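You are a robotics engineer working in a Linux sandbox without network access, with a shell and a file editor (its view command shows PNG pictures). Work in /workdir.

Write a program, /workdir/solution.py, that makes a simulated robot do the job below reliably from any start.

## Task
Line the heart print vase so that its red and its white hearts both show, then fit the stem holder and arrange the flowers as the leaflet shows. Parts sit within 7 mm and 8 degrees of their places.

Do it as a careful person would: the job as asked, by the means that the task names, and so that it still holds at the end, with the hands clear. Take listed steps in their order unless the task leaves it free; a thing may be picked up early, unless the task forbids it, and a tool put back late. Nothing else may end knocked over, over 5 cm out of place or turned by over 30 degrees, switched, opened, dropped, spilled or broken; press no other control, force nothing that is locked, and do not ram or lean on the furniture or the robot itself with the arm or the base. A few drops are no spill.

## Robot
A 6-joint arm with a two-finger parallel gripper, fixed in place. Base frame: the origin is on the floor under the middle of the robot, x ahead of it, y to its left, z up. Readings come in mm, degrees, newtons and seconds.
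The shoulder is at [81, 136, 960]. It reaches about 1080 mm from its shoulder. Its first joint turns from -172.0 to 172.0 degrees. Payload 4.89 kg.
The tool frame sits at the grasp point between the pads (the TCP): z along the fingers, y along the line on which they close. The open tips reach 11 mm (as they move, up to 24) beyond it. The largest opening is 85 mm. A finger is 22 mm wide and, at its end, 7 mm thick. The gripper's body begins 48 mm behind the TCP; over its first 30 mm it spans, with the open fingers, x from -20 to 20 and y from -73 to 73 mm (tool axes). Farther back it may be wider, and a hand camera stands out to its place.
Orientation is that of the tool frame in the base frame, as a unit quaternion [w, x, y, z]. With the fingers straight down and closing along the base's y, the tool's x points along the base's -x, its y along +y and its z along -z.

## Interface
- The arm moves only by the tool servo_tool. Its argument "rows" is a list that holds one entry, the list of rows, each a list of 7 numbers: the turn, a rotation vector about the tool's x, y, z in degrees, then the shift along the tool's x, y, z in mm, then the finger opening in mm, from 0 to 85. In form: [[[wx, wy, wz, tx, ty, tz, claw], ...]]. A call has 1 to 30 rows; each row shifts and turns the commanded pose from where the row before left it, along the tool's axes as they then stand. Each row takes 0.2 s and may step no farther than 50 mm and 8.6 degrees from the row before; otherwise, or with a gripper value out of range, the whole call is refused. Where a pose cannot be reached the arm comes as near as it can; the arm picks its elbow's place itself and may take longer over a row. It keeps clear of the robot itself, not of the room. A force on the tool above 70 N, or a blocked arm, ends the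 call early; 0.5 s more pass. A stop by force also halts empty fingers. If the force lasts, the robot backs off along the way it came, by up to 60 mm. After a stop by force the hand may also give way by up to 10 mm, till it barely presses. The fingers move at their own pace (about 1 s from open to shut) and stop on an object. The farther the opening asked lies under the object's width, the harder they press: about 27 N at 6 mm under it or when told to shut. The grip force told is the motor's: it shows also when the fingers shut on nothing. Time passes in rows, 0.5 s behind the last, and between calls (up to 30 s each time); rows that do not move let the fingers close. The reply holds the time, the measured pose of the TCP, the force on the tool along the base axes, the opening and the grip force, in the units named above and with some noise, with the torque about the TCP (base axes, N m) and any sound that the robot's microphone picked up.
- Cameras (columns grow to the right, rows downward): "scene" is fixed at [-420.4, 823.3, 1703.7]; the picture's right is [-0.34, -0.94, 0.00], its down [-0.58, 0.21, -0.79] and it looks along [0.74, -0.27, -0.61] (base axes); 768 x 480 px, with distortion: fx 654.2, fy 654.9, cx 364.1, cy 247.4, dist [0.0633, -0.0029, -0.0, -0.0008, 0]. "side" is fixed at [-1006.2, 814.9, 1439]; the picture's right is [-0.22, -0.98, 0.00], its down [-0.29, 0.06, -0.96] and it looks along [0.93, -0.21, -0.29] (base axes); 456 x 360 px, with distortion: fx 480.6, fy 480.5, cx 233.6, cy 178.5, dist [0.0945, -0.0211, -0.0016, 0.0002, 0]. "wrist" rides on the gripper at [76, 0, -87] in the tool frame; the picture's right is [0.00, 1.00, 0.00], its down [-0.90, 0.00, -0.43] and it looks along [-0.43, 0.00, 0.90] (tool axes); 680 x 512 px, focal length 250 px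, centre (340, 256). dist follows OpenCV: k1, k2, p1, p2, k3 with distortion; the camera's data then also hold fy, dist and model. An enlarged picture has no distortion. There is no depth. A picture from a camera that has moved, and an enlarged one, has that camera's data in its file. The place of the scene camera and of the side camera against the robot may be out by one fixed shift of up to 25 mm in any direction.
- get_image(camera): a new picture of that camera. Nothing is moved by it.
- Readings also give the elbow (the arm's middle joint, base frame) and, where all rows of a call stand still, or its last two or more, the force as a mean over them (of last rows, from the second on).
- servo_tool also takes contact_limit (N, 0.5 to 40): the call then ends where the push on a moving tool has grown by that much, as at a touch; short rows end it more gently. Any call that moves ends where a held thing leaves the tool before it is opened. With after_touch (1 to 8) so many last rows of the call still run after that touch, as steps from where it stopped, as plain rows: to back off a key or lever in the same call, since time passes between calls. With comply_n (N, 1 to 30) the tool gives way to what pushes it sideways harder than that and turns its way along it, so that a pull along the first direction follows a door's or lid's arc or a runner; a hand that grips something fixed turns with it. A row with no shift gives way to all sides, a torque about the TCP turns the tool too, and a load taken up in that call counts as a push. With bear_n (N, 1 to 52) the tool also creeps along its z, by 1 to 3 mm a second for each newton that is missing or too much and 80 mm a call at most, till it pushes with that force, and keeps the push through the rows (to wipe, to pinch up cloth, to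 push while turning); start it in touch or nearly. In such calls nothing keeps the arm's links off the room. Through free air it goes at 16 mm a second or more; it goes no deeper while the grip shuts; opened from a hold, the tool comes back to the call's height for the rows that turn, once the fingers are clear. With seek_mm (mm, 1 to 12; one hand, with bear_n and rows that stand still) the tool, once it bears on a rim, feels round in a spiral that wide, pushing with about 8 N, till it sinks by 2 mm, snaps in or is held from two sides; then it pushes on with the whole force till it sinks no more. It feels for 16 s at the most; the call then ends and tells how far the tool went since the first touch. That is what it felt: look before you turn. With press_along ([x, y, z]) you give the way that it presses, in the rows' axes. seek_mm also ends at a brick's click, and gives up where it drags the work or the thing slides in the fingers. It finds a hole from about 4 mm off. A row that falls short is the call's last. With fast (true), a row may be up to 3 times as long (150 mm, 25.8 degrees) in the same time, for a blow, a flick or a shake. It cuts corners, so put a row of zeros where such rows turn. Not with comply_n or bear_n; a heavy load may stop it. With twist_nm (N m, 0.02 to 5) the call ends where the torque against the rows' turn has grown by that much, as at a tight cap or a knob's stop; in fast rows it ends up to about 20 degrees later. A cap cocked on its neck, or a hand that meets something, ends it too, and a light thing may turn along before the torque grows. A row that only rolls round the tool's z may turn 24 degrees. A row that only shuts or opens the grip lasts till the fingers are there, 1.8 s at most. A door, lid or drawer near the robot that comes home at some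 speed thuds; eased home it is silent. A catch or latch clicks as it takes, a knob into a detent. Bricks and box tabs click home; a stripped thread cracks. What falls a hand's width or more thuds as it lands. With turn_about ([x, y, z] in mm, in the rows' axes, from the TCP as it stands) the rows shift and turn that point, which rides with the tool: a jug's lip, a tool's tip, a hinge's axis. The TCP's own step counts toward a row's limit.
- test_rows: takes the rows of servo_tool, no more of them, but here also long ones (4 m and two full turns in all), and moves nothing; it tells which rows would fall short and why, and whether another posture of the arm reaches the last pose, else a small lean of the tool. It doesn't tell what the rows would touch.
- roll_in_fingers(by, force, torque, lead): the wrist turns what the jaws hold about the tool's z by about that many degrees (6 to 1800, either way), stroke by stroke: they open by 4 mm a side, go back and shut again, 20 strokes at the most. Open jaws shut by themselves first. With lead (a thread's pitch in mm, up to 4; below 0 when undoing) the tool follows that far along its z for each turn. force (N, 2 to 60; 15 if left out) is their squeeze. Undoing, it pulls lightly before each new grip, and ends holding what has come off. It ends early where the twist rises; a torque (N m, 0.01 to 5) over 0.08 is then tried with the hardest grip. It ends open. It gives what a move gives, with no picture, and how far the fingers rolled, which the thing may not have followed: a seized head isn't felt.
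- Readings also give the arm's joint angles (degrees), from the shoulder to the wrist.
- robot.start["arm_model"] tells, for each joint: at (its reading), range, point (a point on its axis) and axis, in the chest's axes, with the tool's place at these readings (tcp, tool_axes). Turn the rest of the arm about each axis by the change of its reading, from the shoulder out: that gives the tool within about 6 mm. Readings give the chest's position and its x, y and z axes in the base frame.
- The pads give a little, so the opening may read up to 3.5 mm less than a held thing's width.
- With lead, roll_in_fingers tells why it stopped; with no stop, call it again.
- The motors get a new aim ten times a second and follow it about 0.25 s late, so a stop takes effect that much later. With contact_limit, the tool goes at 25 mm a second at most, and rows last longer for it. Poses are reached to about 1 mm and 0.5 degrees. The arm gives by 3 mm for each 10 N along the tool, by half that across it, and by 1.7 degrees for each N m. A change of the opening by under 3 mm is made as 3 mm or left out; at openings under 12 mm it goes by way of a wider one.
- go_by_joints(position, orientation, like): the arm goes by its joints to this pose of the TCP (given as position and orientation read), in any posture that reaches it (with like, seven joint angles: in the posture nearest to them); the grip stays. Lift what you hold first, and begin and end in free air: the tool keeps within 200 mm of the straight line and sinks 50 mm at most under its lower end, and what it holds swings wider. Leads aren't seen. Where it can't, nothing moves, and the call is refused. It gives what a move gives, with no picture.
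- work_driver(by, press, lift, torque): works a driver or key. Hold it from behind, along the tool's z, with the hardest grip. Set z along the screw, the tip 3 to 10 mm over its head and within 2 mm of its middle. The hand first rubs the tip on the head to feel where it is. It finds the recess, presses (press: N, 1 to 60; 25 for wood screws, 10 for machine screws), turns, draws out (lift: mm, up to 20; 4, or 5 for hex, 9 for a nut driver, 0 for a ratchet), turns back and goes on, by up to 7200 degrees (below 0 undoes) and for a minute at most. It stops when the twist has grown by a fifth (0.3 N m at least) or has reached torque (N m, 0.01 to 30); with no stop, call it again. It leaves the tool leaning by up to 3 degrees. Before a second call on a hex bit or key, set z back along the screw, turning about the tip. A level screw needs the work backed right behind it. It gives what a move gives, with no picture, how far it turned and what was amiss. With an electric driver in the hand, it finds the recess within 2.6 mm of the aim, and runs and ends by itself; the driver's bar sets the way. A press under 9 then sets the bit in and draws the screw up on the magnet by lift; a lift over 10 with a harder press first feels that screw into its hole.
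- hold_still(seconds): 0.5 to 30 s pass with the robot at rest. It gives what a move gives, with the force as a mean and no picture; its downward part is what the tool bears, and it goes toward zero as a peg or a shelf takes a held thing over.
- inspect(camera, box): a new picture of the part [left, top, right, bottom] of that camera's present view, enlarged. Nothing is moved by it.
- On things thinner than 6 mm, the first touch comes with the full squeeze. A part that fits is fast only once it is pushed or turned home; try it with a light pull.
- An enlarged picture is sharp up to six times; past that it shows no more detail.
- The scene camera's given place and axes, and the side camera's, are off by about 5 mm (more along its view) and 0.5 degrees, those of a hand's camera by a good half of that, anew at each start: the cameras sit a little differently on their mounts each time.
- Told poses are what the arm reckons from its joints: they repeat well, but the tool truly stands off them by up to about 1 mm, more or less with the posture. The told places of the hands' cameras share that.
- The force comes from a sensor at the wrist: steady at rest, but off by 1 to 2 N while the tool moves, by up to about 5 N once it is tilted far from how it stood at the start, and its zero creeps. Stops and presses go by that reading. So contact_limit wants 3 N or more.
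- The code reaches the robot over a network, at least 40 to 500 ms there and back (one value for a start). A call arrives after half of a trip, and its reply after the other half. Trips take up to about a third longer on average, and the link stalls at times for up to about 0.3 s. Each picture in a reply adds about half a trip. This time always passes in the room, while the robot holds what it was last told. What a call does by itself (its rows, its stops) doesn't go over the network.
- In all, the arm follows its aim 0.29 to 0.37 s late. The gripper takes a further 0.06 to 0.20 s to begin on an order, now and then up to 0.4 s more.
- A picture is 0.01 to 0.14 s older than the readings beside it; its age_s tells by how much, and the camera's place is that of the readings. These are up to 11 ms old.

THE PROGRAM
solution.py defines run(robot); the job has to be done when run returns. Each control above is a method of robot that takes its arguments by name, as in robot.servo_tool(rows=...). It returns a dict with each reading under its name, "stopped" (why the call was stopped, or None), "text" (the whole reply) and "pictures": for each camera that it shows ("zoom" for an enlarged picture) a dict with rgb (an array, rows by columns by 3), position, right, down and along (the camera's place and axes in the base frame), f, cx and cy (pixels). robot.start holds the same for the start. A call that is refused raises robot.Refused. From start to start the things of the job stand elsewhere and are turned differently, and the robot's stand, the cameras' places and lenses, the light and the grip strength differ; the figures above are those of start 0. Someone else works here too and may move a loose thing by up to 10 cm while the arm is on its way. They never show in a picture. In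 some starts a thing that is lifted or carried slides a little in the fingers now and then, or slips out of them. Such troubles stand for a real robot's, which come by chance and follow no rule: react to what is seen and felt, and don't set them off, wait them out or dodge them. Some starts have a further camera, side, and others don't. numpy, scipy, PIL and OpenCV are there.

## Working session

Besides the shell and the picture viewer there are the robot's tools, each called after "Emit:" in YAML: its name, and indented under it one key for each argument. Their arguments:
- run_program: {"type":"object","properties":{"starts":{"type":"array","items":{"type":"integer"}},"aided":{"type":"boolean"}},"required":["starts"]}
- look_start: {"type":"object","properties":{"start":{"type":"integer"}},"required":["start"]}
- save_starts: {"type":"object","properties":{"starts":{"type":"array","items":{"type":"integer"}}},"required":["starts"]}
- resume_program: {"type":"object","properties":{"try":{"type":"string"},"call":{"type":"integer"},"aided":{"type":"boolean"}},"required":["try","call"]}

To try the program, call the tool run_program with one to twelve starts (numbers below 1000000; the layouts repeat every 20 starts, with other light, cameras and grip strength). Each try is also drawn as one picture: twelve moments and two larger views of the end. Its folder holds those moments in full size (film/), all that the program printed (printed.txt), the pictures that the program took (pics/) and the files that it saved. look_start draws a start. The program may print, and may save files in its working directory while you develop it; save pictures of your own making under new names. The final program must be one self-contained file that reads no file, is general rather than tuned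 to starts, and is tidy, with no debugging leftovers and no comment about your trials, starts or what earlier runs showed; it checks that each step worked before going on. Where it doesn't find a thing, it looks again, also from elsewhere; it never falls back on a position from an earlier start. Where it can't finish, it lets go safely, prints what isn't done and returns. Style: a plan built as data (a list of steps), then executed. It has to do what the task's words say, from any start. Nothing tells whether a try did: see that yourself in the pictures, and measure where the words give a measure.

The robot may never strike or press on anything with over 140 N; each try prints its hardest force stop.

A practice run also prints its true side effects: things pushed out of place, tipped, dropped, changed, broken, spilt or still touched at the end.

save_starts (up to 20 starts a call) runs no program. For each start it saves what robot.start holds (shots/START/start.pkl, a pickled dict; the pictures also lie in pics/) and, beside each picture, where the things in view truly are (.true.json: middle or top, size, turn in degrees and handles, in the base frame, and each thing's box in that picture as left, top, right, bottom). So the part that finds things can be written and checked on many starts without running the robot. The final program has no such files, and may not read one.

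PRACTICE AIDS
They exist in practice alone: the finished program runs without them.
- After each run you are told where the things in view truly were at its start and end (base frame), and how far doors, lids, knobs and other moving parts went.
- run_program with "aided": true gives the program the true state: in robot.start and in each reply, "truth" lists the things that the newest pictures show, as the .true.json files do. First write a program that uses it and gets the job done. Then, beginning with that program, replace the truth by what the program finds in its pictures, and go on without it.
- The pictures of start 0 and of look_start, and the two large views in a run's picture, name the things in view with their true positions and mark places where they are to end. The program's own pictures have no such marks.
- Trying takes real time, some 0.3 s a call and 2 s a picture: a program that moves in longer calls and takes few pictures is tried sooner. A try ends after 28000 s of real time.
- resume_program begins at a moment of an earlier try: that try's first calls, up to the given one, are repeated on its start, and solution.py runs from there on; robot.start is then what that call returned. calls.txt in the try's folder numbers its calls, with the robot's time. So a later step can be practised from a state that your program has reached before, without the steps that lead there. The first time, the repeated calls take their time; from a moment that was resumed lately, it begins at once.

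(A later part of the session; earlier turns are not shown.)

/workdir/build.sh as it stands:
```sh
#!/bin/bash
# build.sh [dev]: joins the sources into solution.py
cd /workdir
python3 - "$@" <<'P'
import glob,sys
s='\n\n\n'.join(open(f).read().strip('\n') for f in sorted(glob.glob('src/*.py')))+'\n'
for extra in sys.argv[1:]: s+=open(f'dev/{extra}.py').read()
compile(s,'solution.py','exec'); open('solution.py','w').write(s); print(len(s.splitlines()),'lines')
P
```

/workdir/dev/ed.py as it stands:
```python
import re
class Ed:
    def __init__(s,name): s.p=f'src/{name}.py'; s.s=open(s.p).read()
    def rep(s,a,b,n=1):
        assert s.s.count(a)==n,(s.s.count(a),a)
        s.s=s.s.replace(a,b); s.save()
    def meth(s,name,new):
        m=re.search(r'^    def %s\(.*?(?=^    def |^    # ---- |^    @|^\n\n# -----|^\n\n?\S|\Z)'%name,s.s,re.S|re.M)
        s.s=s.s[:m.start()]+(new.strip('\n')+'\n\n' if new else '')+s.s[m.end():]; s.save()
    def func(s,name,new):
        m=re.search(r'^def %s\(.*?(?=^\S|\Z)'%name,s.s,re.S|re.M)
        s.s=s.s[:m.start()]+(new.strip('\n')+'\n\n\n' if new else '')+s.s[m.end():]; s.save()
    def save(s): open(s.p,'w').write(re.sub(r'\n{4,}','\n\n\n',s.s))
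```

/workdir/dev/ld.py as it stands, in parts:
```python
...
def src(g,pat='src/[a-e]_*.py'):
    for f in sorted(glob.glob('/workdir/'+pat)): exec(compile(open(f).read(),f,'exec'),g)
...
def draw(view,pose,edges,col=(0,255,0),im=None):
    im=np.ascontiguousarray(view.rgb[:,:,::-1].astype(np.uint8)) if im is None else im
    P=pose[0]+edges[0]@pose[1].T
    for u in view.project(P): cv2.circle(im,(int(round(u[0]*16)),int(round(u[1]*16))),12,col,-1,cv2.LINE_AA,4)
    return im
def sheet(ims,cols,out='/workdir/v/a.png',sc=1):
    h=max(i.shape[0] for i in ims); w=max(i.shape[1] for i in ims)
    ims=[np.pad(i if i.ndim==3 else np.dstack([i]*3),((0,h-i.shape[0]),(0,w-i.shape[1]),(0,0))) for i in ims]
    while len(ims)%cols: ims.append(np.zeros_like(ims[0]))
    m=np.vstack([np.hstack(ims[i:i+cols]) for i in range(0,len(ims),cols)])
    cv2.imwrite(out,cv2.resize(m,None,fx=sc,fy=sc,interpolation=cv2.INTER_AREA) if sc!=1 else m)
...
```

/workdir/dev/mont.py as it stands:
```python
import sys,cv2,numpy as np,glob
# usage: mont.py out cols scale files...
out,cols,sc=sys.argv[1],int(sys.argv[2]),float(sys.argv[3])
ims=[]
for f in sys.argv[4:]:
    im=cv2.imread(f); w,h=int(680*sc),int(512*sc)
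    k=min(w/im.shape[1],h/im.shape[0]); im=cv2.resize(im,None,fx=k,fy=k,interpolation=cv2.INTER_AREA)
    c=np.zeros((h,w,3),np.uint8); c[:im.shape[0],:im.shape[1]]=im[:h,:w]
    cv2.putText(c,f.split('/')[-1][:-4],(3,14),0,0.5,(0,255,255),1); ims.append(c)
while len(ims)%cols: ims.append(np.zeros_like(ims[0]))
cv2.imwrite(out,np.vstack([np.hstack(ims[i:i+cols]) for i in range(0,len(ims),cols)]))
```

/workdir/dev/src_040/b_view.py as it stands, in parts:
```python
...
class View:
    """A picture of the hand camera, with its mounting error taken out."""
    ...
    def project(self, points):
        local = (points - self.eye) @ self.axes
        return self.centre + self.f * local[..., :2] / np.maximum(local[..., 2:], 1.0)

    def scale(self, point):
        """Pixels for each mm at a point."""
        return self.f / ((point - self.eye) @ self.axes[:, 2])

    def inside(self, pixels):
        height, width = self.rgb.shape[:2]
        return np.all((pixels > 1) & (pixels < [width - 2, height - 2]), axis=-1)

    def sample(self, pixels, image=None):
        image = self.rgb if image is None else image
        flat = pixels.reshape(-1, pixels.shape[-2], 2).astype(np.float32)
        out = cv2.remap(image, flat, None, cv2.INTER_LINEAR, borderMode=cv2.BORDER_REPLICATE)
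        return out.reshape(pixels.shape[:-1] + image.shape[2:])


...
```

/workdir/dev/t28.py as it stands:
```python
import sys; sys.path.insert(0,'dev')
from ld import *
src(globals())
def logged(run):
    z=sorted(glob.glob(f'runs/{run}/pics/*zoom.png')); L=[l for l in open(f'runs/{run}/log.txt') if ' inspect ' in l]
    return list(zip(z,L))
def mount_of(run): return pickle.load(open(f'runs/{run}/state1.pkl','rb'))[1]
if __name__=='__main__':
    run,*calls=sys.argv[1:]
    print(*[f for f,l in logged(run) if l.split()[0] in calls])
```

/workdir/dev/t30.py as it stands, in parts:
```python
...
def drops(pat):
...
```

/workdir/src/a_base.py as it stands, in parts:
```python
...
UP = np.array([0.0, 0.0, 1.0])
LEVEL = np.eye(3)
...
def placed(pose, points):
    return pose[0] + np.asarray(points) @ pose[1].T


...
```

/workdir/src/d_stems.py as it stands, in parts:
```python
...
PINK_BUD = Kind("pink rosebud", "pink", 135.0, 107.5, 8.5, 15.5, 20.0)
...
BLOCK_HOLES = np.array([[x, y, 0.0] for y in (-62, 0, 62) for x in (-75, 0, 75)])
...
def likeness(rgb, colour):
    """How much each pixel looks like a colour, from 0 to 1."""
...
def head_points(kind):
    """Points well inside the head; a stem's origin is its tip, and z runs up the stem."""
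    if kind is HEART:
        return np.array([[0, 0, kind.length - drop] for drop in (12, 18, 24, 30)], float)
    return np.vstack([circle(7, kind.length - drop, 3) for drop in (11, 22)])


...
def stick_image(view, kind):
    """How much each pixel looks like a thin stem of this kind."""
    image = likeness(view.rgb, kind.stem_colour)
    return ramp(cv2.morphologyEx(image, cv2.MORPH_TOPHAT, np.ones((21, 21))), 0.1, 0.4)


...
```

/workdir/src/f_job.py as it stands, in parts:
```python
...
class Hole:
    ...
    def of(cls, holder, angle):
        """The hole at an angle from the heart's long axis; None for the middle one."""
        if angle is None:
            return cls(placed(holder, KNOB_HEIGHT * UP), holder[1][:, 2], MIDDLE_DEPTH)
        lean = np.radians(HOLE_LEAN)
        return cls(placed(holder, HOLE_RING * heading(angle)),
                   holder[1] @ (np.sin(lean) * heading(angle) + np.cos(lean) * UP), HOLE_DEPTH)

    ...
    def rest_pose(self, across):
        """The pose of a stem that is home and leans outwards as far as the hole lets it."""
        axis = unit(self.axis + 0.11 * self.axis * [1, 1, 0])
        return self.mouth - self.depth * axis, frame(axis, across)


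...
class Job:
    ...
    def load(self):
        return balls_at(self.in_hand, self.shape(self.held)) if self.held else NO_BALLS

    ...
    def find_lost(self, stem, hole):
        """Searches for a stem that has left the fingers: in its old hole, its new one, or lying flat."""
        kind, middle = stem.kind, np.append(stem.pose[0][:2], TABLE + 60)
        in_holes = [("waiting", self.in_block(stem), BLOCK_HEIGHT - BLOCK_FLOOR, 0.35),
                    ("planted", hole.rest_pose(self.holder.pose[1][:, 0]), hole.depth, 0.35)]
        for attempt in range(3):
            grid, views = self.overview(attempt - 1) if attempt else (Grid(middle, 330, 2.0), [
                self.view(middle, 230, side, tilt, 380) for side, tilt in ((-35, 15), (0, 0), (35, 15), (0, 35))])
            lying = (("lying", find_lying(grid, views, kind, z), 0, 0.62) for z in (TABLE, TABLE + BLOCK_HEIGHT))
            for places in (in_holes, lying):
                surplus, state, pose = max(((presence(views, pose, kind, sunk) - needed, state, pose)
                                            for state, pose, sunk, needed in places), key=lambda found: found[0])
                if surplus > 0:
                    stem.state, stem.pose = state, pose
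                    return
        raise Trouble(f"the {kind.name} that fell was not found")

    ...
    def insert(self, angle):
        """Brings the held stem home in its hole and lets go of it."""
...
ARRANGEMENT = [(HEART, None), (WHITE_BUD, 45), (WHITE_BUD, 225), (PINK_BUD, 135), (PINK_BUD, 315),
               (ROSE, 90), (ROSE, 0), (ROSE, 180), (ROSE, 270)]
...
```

Emit:
run_program:
  starts: [74,1,2,4]

```text
start 74: the program ran to its end; ended at 606 s after 359 calls; force stops 0; side effects: none; picture: runs/041_start74/film.png
truly, at the start (base frame, mm): heart print vase middle [498.0, 699.0, 833.0], turned 32.0 degrees; pink card liner middle [396.0, 812.0, 831.0], turned -45.0 degrees; stem holder middle [321.0, 737.0, 796.0], turned -45.0 degrees; heart pick middle [708.0, 536.0, 864.0], turned -50.0 degrees; red rose middle [659.0, 594.0, 847.0], turned -50.0 degrees; white rosebud middle [564.0, 514.0, 831.0], turned -50.0 degrees; red rose middle [755.0, 478.0, 847.0], turned -50.0 degrees; pink rosebud middle [611.0, 457.0, 831.0], turned -50.0 degrees; red rose middle [612.0, 555.0, 848.0], turned -50.0 degrees; white rosebud middle [659.0, 400.0, 831.0], turned -50.0 degrees; red rose middle [706.0, 438.0, 848.0], turned -50.0 degrees; pink rosebud middle [658.0, 496.0, 831.0], turned -50.0 degrees
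truly, at the end (base frame, mm): heart print vase middle [498.0, 699.0, 833.0], turned 32.0 degrees; pink card liner middle [498.0, 698.0, 836.0], turned -48.0 degrees; stem holder middle [498.0, 699.0, 903.0], turned -34.0 degrees; heart pick middle [496.0, 699.0, 994.0], turned -34.0 degrees; red rose middle [659.0, 594.0, 847.0], turned -50.0 degrees; white rosebud middle [536.0, 705.0, 944.0], turned 27.0 degrees; red rose middle [755.0, 478.0, 847.0], turned -50.0 degrees; pink rosebud middle [489.0, 736.0, 944.0], turned -94.0 degrees; red rose middle [612.0, 555.0, 848.0], turned -50.0 degrees; white rosebud middle [461.0, 691.0, 944.0], turned -49.0 degrees; red rose middle [707.0, 439.0, 847.0], turned -50.0 degrees; pink rosebud middle [658.0, 497.0, 831.0], turned -50.0 degrees
truly, parts that move: butterfly box flap turns from 0 (shut) to 95 (open) degrees: -0 at the start, -0 to -0 on the way, -0 at the end
TEST block heart pick None
Trying to put the heart pick in the middle hole: test slip.
TEST hole white rosebud 45
Trying to put a white rosebud in the hole at 45 degrees: test slip.
TEST hole pink rosebud 135
Trying to put a pink rosebud in the hole at 135 degrees: test slip.
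Trying to put a pink rosebud in the hole at 135 degrees: the pink rosebud that fell was not found.
Trying to put a pink rosebud in the hole at 135 degrees: the pink rosebud that fell was not found.
Trying to put a pink rosebud in the hole at 135 degrees: the pink rosebud that fell was not found.
Trying to put a pink rosebud in the hole at 135 degrees: the pink rosebud that fell was not found.
Trying to put a pink rosebud in the hole at 135 degrees: the pink rosebud that fell was not found.
Not done: put a pink rosebud in the hole at 135 degrees; put a pink rosebud in the hole at 315 degrees; put a red rose in the hole at 90 degrees; put a red rose in the hole at 0 degrees; put a red rose in the hole at 180 degrees; put a red rose in the hole at 270 degrees; take the hand clear

start 1: the program ran to its end; ended at 569 s after 400 calls; force stops 0; side effects: none; picture: runs/041_start1/film.png
truly, at the start (base frame, mm): heart print vase middle [535.0, 692.0, 833.0], turned 30.0 degrees; pink card liner middle [404.0, 818.0, 831.0], turned -45.0 degrees; stem holder middle [329.0, 743.0, 796.0], turned -45.0 degrees; heart pick middle [709.0, 531.0, 864.0], turned -60.0 degrees; red rose middle [670.0, 597.0, 848.0], turned -60.0 degrees; white rosebud middle [563.0, 532.0, 831.0], turned -60.0 degrees; red rose middle [745.0, 466.0, 848.0], turned -60.0 degrees; pink rosebud middle [601.0, 470.0, 831.0], turned -60.0 degrees; red rose middle [617.0, 566.0, 848.0], turned -60.0 degrees; white rosebud middle [638.0, 405.0, 831.0], turned -60.0 degrees; red rose middle [691.0, 435.0, 848.0], turned -60.0 degrees; pink rosebud middle [653.0, 500.0, 831.0], turned -60.0 degrees
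truly, at the end (base frame, mm): heart print vase middle [535.0, 692.0, 833.0], turned 30.0 degrees; pink card liner middle [535.0, 692.0, 836.0], turned -49.0 degrees; stem holder middle [535.0, 692.0, 903.0], turned -38.0 degrees; heart pick middle [533.0, 692.0, 994.0], turned -37.0 degrees; red rose middle [670.0, 596.0, 847.0], turned -60.0 degrees; white rosebud middle [577.0, 542.0, 865.0], turned -60.0 degrees; red rose middle [746.0, 466.0, 847.0], turned -60.0 degrees; pink rosebud middle [601.0, 470.0, 831.0], turned -60.0 degrees; red rose middle [618.0, 566.0, 847.0], turned -60.0 degrees; white rosebud middle [674.0, 465.0, 809.0], turned -4.0 degrees; red rose middle [693.0, 434.0, 848.0], turned -63.0 degrees; pink rosebud middle [654.0, 501.0, 831.0], turned -57.0 degrees; stem block middle [654.0, 500.0, 780.0], turned -60.0 degrees; leaflet middle [771.0, 700.0, 893.0], turned -45.0 degrees; liner board middle [322.0, 824.0, 764.0], turned -45.0 degrees
truly, parts that move: butterfly box flap turns from 0 (shut) to 95 (open) degrees: -0 at the start, -0 to -0 on the way, -0 at the end; easel strut turns from 0 (shut) to 45 (open) degrees: 45.2 at the start, 45.2 to 45.2 on the way, 45.2 at the end
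TEST block heart pick None
Trying to put the heart pick in the middle hole: test slip.
TEST block white rosebud 45
Trying to put a white rosebud in the hole at 45 degrees: test slip.
TEST block white rosebud 45
Trying to put a white rosebud in the hole at 45 degrees: test slip.
Trying to put a white rosebud in the hole at 45 degrees: no white rosebud could be taken.
Trying to put a white rosebud in the hole at 45 degrees: no white rosebud could be taken.
Trying to put a white rosebud in the hole at 45 degrees: no white rosebud could be taken.
Trying to put a white rosebud in the hole at 45 degrees: no white rosebud could be taken.
Not done: put a white rosebud in the hole at 45 degrees; put a white rosebud in the hole at 225 degrees; put a pink rosebud in the hole at 135 degrees; put a pink rosebud in the hole at 315 degrees; put a red rose in the hole at 90 degrees; put a red rose in the hole at 0 degrees; put a red rose in the hole at 180 degrees; put a red rose in the hole at 270 degrees; take the hand clear

start 2: the program ran to its end; ended at 627 s after 418 calls; force stops 0; side effects: none; picture: runs/041_start2/film.png
truly, at the start (base frame, mm): heart print vase middle [485.0, 710.0, 833.0], turned 29.0 degrees; pink card liner middle [396.0, 821.0, 831.0], turned -42.0 degrees; stem holder middle [325.0, 742.0, 796.0], turned -42.0 degrees; heart pick middle [707.0, 539.0, 864.0], turned -48.0 degrees; red rose middle [654.0, 595.0, 847.0], turned -48.0 degrees; white rosebud middle [563.0, 511.0, 831.0], turned -48.0 degrees; red rose middle [755.0, 484.0, 847.0], turned -48.0 degrees; pink rosebud middle [613.0, 457.0, 831.0], turned -48.0 degrees; red rose middle [609.0, 554.0, 848.0], turned -48.0 degrees; white rosebud middle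 [663.0, 401.0, 831.0], turned -48.0 degrees; red rose middle [708.0, 441.0, 848.0], turned -48.0 degrees; pink rosebud middle [658.0, 497.0, 831.0], turned -48.0 degrees
truly, at the end (base frame, mm): heart print vase middle [484.0, 710.0, 833.0], turned 29.0 degrees; pink card liner middle [485.0, 710.0, 836.0], turned -43.0 degrees; stem holder middle [485.0, 710.0, 903.0], turned -30.0 degrees; heart pick middle [483.0, 708.0, 994.0], turned -30.0 degrees; red rose middle [447.0, 730.0, 960.0], turned -85.0 degrees; white rosebud middle [523.0, 718.0, 944.0], turned 30.0 degrees; red rose middle [463.0, 672.0, 960.0], turned -66.0 degrees; pink rosebud middle [475.0, 747.0, 944.0], turned -91.0 degrees; red rose middle [509.0, 746.0, 960.0], turned -45.0 degrees; white rosebud middle [448.0, 700.0, 944.0], turned -47.0 degrees; red rose middle [523.0, 687.0, 960.0], turned 16.0 degrees; pink rosebud middle [495.0, 673.0, 944.0], turned 19.0 degrees
truly, parts that move: butterfly box flap turns from 0 (shut) to 95 (open) degrees: -0 at the start, -0 to -0 on the way, -0 at the end; easel strut turns from 0 (shut) to 45 (open) degrees: 45.2 at the start, 45.2 to 45.2 on the way, 45.2 at the end
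TEST block heart pick None
Trying to put the heart pick in the middle hole: test slip.
TEST hole white rosebud 45
Trying to put a white rosebud in the hole at 45 degrees: test slip.
TEST hole pink rosebud 135
Trying to put a pink rosebud in the hole at 135 degrees: test slip.
TEST hole pink rosebud 315
Trying to put a pink rosebud in the hole at 315 degrees: test slip.
TEST hole red rose 90
Trying to put a red rose in the hole at 90 degrees: test slip.
TEST lie red rose 0
Trying to put a red rose in the hole at 0 degrees: test slip.
TEST lie red rose 180
Trying to put a red rose in the hole at 180 degrees: test slip.
TEST block red rose 270
Trying to put a red rose in the hole at 270 degrees: test slip.
All done.

start 4: the program ran to its end; ended at 868 s after 456 calls; force stops 0; side effects: none; picture: runs/041_start4/film.png
truly, at the start (base frame, mm): heart print vase middle [479.0, 668.0, 833.0], turned 56.0 degrees; pink card liner middle [383.0, 839.0, 831.0], turned -44.0 degrees; stem holder middle [309.0, 763.0, 796.0], turned -44.0 degrees; heart pick middle [704.0, 527.0, 864.0], turned -54.0 degrees; red rose middle [658.0, 588.0, 847.0], turned -54.0 degrees; white rosebud middle [559.0, 514.0, 831.0], turned -54.0 degrees; red rose middle [747.0, 467.0, 847.0], turned -54.0 degrees; pink rosebud middle [603.0, 454.0, 830.0], turned -54.0 degrees; red rose middle [609.0, 552.0, 848.0], turned -54.0 degrees; white rosebud middle [647.0, 393.0, 830.0], turned -54.0 degrees; red rose middle [696.0, 430.0, 848.0], turned -54.0 degrees; pink rosebud middle [652.0, 491.0, 831.0], turned -54.0 degrees
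truly, at the end (base frame, mm): heart print vase middle [479.0, 668.0, 833.0], turned 56.0 degrees; pink card liner middle [479.0, 668.0, 836.0], turned -48.0 degrees; stem holder middle [479.0, 668.0, 903.0], turned -40.0 degrees; heart pick middle [479.0, 670.0, 994.0], turned -40.0 degrees; red rose middle [453.0, 633.0, 960.0], turned 12.0 degrees; white rosebud middle [441.0, 663.0, 944.0], turned -41.0 degrees; red rose middle [445.0, 694.0, 960.0], turned -86.0 degrees; pink rosebud middle [477.0, 706.0, 944.0], turned -100.0 degrees; red rose middle [512.0, 639.0, 960.0], turned -5.0 degrees; white rosebud middle [518.0, 670.0, 944.0], turned -146.0 degrees; red rose middle [508.0, 701.0, 960.0], turned -54.0 degrees; pink rosebud middle [483.0, 630.0, 944.0], turned -100.0 degrees
truly, parts that move: butterfly box flap turns from 0 (shut) to 95 (open) degrees: -0 at the start, -0 to -0 on the way, -0 at the end; easel strut turns from 0 (shut) to 45 (open) degrees: 45.2 at the start, 45.2 to 45.2 on the way, 45.2 at the end
TEST block heart pick None
Trying to put the heart pick in the middle hole: test slip.
TEST block white rosebud 45
Trying to put a white rosebud in the hole at 45 degrees: test slip.
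TEST block white rosebud 225
Trying to put a white rosebud in the hole at 225 degrees: test slip.
TEST lie pink rosebud 135
Trying to put a pink rosebud in the hole at 135 degrees: test slip.
TEST block pink rosebud 315
Trying to put a pink rosebud in the hole at 315 degrees: test slip.
TEST block red rose 90
Trying to put a red rose in the hole at 90 degrees: test slip.
TEST lie red rose 270
Trying to put a red rose in the hole at 270 degrees: test slip.
All done.
```

```bash
cd /workdir && sed -n '/=== step 7/,$p' runs/041_start74/log.txt | grep "presence\|!!!" | head -14 | cut -c1-120; echo; sed -n '/=== step 5/,$p' runs/041_start1/log.txt | grep "presence\|!!!\|TEST\|feel<\|trace\|find_block\|grip<grip\|best_grasp" | head -40 | cut -c1-165; echo; grep -h "presence" runs/041_start[24]/log.txt | awk '{printf "%s ", $3}'
```

```text
!!! Slipped('test slip')
       > presence 0.00 [610.5 458.5 763. ] [0. 0. 1.] 
       > presence 0.16 [496.2 714.  880.2] [-0.1  0.3  0.9] 
       > presence 0.08 [535.5 854.1 762. ] [-0.2 -1.   0.1] 
       > presence 0.15 [605.5 558.1 802. ] [ 1.  -0.3  0.1] 
       > presence 0.00 [610.5 458.5 763. ] [0. 0. 1.] 
       > presence 0.00 [496.2 714.  880.2] [-0.1  0.3  0.9] 
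       > presence 0.15 [729.5 815.8 762. ] [0.9 0.5 0.1] 
       > presence 0.20 [673.5 901.8 802. ] [-0.6 -0.8  0.1] 
       > presence 0.00 [610.5 458.5 763. ] [0. 0. 1.] 
       > presence 0.01 [496.2 714.  880.2] [-0.1  0.3  0.9] 
       > presence 0.15 [766. 945. 762.] [-0.7 -0.7  0.1] 
       > presence 0.15 [726. 901. 802.] [-0.7 -0.7  0.1] 
!!! Trouble('the pink rosebud that fell was not found')

       > best_grasp [25.9 32.3 55. ] 
       > trace white rosebud end[-0.5 -0.  34.1] head[ -1.7  -0.  123. ] seen=0.99 
123  182.5 feel<take_stem<plant               10 [628.1 398.6 892. ] F [0.  0.1 0. ] g 45.2 0.1  
       > trace white rosebud end[ 0.  -0.  35.1] head[  0.7   0.  123. ] seen=0.99 
126  185.8 grip<grip_stem<take_stem           3 [628.9 398.  893.4] F [ 0.3 -0.6  1.5] g 24.5 11.1  
       > trace white rosebud end[-0.  -0.  -0.1] head[  1.   0. 123.] seen=1.00 
TEST block
134  194.2 feel<plant                         6 [628.3 399.5 930.6] F [-0.3 -0.3  0.5] g 24.5 12.4 stopped in row 5: the force on the tool changed by as much as was 
!!! Slipped('test slip')
139  203.6 feel<recover                       9 [628.2 398.9 970.6] F [ 0.4 -0.8 -0.4] g 40.0 0.1  
       > presence 0.07 [638.3 402.9 763. ] [0. 0. 1.] 
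       > presence 0.00 [551.1 692.8 881.4] [0.3 0.  0.9] 
       > presence 0.50 [707.  460.8 762. ] [0.4 0.9 0.1] 
       > presence 1.00 [645.  406.8 802. ] [0.5 0.9 0.1] 
       > best_grasp [-35.  43.  55.] 
       > best_grasp [20.4 33.4 55. ] 
       > trace white rosebud end[ 0.5  0.  33.4] head[  1.5   0.1 123. ] seen=0.99 
151  224.9 feel<take_stem<plant               10 [555.5 525.2 892.9] F [-0.4 -0.5  0.5] g 45.2 0.1  
       > trace white rosebud end[-0.  -0.  35.4] head[  0.5   0.  123. ] seen=0.99 
154  228.0 grip<grip_stem<take_stem           3 [555.4 525.2 893.1] F [-0.3 -0.9  1.5] g 24.5 10.9  
       > trace white rosebud end[-0.  -0.   0.4] head[  1.2   0.1 123. ] seen=1.00 
TEST block
159  235.2 feel<plant                         6 [554.3 526.  930.1] F [ 0.1 -0.5  0.7] g 23.9 11.7 stopped in row 5: the force on the tool changed by as much as was 
!!! Slipped('test slip')
164  245.0 feel<recover                       9 [554. 526. 970.] F [ 0.4 -0.4 -0.3] g 40.0 0.2  
       > presence 0.46 [563.3 532.8 763. ] [0. 0. 1.] 
       > presence 0.00 [551.1 692.8 881.4] [0.3 0.  0.9] 
       > best_grasp [-35.  43.  55.] 
       > best_grasp [20.4 33.4 55. ] 
       > trace white rosebud end[-0.2 -0.  32.9] head[  0.2   0.  123. ] seen=0.99 
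177  261.9 feel<take_stem<plant               10 [554.  525.6 893.2] F [ 0.7 -0.2 -0.3] g 44.8 0.2  
       > trace white rosebud end[-0.2 -0.  35.1] head[  1.2   0.1 123. ] seen=0.99 
181  266.1 grip<grip_stem<take_stem           3 [554.2 524.3 892.5] F [-0.1 -0.7  1.4] g 20.0 0.0  
       > find_block [654.5 498.8 763. ] yaw -60 w0.20 p0.87 r0.62 p0.50 r0.94 r0.64 r0.87 (0.8s)
       > best_grasp [20.4 33.4 55. ] 
       > trace white rosebud end[-0.2 -0.  32.9] head[  0.2   0.  123. ] seen=0.99 
192  283.6 feel<take_stem<plant               10 [554.7 526.2 893.2] F [ 0.6 -0.6  1. ] g 44.8 0.1  
       > trace white rosebud end[-0.2 -0.  35.1] head[  1.2   0.1 123. ] seen=0.99 
195  286.9 grip<grip_stem<take_stem           3 [553.6 524.5 893. ] F [0.4 0.2 0.6] g 20.0 0.1  
       > find_block [654.5 498.8 763. ] yaw -60 w0.17 p0.80 r0.62 p0.50 r0.93 r0.65 r0.90 (0.8s)

0.72 0.02 0.00 0.93 0.00 0.76 0.00 0.89 0.00 0.48 0.00 0.00 1.00 0.54 0.92 0.00 0.74 0.03 0.00 0.00 1.00 0.56 0.83 0.00 0.87 0.01 0.76 0.00 0.00 0.00 0.99 0.50 
```

```bash
cd /workdir && c=$(sed -n '/=== step 7/,$p' runs/041_start74/log.txt | grep "look<view<find_lost" | head -4 | awk '{print $1}'); d=$(sed -n '/=== step 5/,$p' runs/041_start1/log.txt | awk '$1>164' | grep "look<view<find_lost\|look<see_standing" | sed -n '2p;4p;5p;6p' | awk '{print $1}'); python3 dev/mont.py /tmp/m.png 4 0.55 $(python3 dev/t28.py 041_start74 $c) $(python3 dev/t28.py 041_start1 $d)
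```

```text
(no output)
```

View /tmp/m.png

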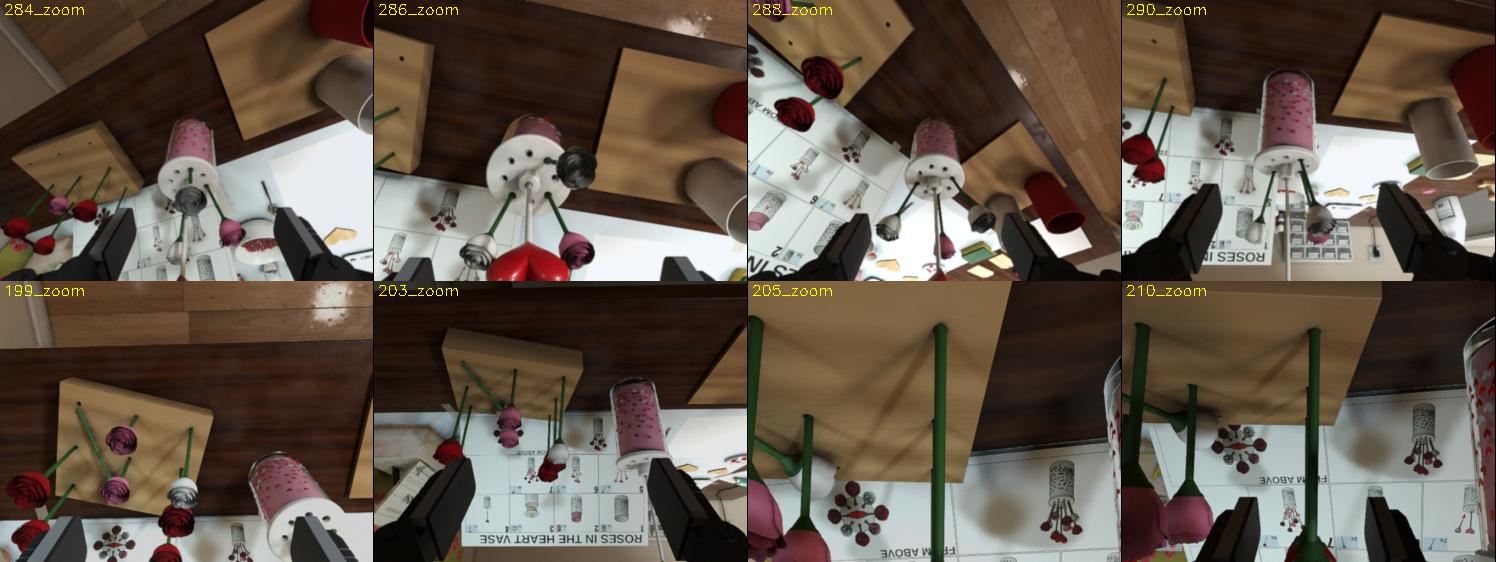

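```bash
cd /workdir && cat > dev/t41.py <<'P'
import sys; sys.path.insert(0,"dev")
from t28 import *
src(globals(),'src/f_*.py')
run='041_start74'; m=mount_of(run); st=pickle.load(open(f'runs/{run}/state7.pkl','rb'))[0]; H=st['holder'][2]['pose']
P=[f for f,l in logged(run) if 'view<find_lost' in l][8:12]; vs=[View(load(f),m,None) for f in P]; ims=[]
pose=Hole.of(H,135).rest_pose(H[1][:,0]); kind=PINK_BUD; print(pose[0])
stick = placed(pose, np.arange(36, kind.neck, 4)[:, None] * UP)
for v in vs:
    im=stick_image(v,kind); print(v.sample(v.project(stick),cv2.dilate(im,np.ones((3,3)))).mean(), likeness(v.sample(v.project(placed(pose, head_points(kind)))),'pink').mean())
    a=draw(v,(np.zeros(3),LEVEL),(stick,),(0,255,255)); c=v.project(stick[9]).astype(int); x,y=max(c[0]-70,0),max(c[1]-70,0)
    ims+=[cv2.resize(a[y:y+140,x:x+140],None,fx=2,fy=2),cv2.resize((im*255).astype(np.uint8)[y:y+140,x:x+140],None,fx=2,fy=2)]
sheet(ims,4)
P
python3 dev/t41.py
```

```text
[496.18 714.01 880.19]
0.4831276 1.0
0.004185417 1.0
0.0 0.33333334
0.002265505 0.22297399
```

View /workdir/v/a.png

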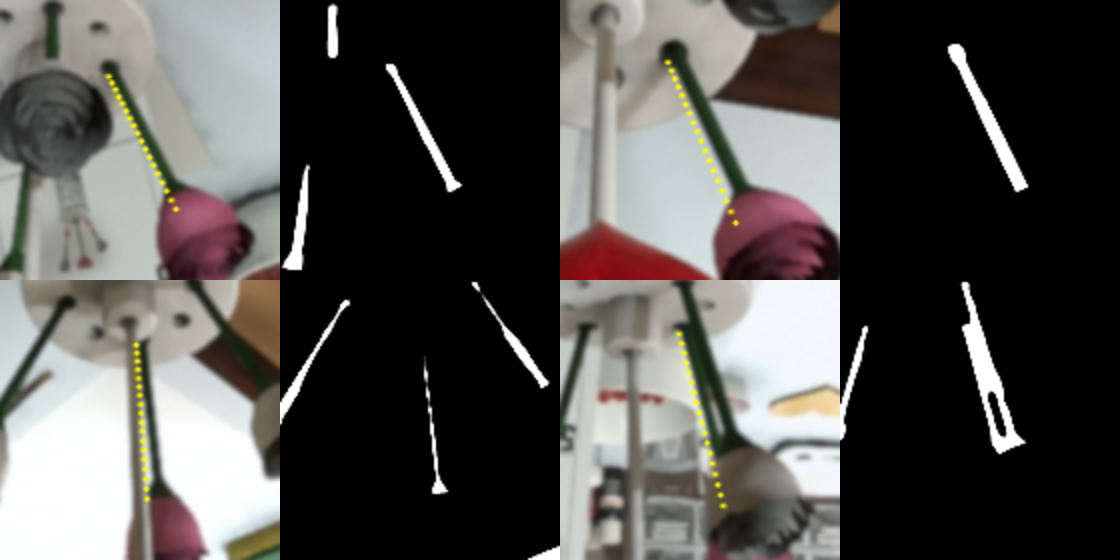

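```bash
cd /workdir && cat > dev/e5.py <<'P'
import sys; sys.path.insert(0,'dev')
from ed import Ed
d=Ed('d_stems')
d.func('presence','''
def presence(views, pose, kind, sunk):
    """How much a stem seems to be at a pose, from 0 to 1; the worst view does not count.

    A stem that is `sunk` in a hole has play there, and is looked for more loosely.
    """
    stick = placed(pose, np.arange(sunk + 3, kind.neck - 15, 4)[:, None] * UP)
    shares = []
    for view in views:
        size = int((8 if sunk else 2) * view.scale(pose[0])) | 1
        image = cv2.dilate(stick_image(view, kind), np.ones((size, size)))
        head = view.sample(view.project(placed(pose, head_points(kind))))
        shares.append(np.mean(view.sample(view.project(stick), image) * view.inside(view.project(stick)))
                      * min(1.0, 0.3 + likeness(head, kind.colour).mean()))
    return np.mean(sorted(shares)[1:])
''')
P
python3 dev/e5.py; cat > dev/t42.py <<'P'
import sys; sys.path.insert(0,'dev')
from t30 import *
found=pickle.load(open('/tmp/lying.pkl','rb')); ly=[[],[]]; pos=[]; neg=[]
for d in drops('038'):
    p,_,err=found[d['name']]; k=d['kind']; ly[int(err<15)].append(presence(d['views'],p,k,0)); S=d['state'][0]; H=S['holder'][2]['pose']; B=S['block'][1]
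    vis=lambda q:all(v.inside(v.project(placed(q,110*UP))) for v in d['views'])
    for K,s in d['stems']:
        if s['state'] in('waiting','planted') and vis(s['pose']): pos.append(presence(d['views'],s['pose'],K,35))
        if s['state']=='fallen':
            q=placed(B,BLOCK_HOLES[s['source']]),B[1]; neg.append(presence(d['views'],q,K,37))
    for K,a in ARRANGEMENT:
        q=Hole.of(H,a).rest_pose(H[1][:,0])
        if all(np.linalg.norm(s['pose'][0]-q[0])>5 for _,s in d['stems'] if s['pose'] is not None) and vis(q): neg.append(presence(d['views'],q,K,33))
np.set_printoptions(precision=2)
print(np.sort(ly[0]),np.sort(ly[1])); print(len(pos),np.sort(pos)[:14]); print(len(neg),np.sort(neg)[-14:])
P
python3 dev/t42.py
```

```text
[0.14 0.18 0.21 0.23 0.24 0.24 0.28 0.3  0.33 0.38 0.38 0.39 0.39 0.41 0.43 0.47 0.52 0.67 1.   1.   1.   1.  ] [0.27 0.61 0.69 0.76 0.81 0.98 1.   1.   1.   1.   1.   1.   1.  ]
134 [0.05 0.06 0.07 0.22 0.26 0.51 0.59 0.67 0.69 0.71 0.73 0.73 0.73 0.75]
226 [0.18 0.18 0.18 0.18 0.19 0.19 0.19 0.19 0.2  0.21 0.22 0.23 0.23 0.32]
```

```bash
cd /workdir && sed -i 's/BLOCK_FLOOR, 0.35)/BLOCK_FLOOR, 0.4)/; s/hole.depth, 0.35)/hole.depth, 0.4)/; s/z), 0, 0.62)/z), 0, 0.58)/' src/f_job.py && grep -n "0\.4)\|0\.58" src/f_job.py | cut -c1-150 && ./build.sh dbg && cat > dev/ok.py <<'P'
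import sys,glob,os,json
for d in sorted(glob.glob(f'runs/{sys.argv[1]}*'))[:1]: print(os.listdir(d))
P
python3 dev/ok.py 040
```

```text
225:        in_holes = [("waiting", self.in_block(stem), BLOCK_HEIGHT - BLOCK_FLOOR, 0.4),
226:                    ("planted", hole.rest_pose(self.holder.pose[1][:, 0]), hole.depth, 0.4)]
230:            lying = (("lying", find_lying(grid, views, kind, z), 0, 0.58) for z in (TABLE, TABLE + BLOCK_HEIGHT))
1785 lines
['state1.pkl', 'log.txt', 'film', 'state0.pkl', 'calls.txt', 'state3.pkl', 'state10.pkl', 'solution.py', 'state9.pkl', 'state6.pkl', 'state13.pkl', 'state4.pkl', 'state8.pkl', 'state5.pkl', 'printed.txt', 'state2.pkl', 'state12.pkl', 'pics', 'state7.pkl', 'state11.pkl', 'film.png']
```

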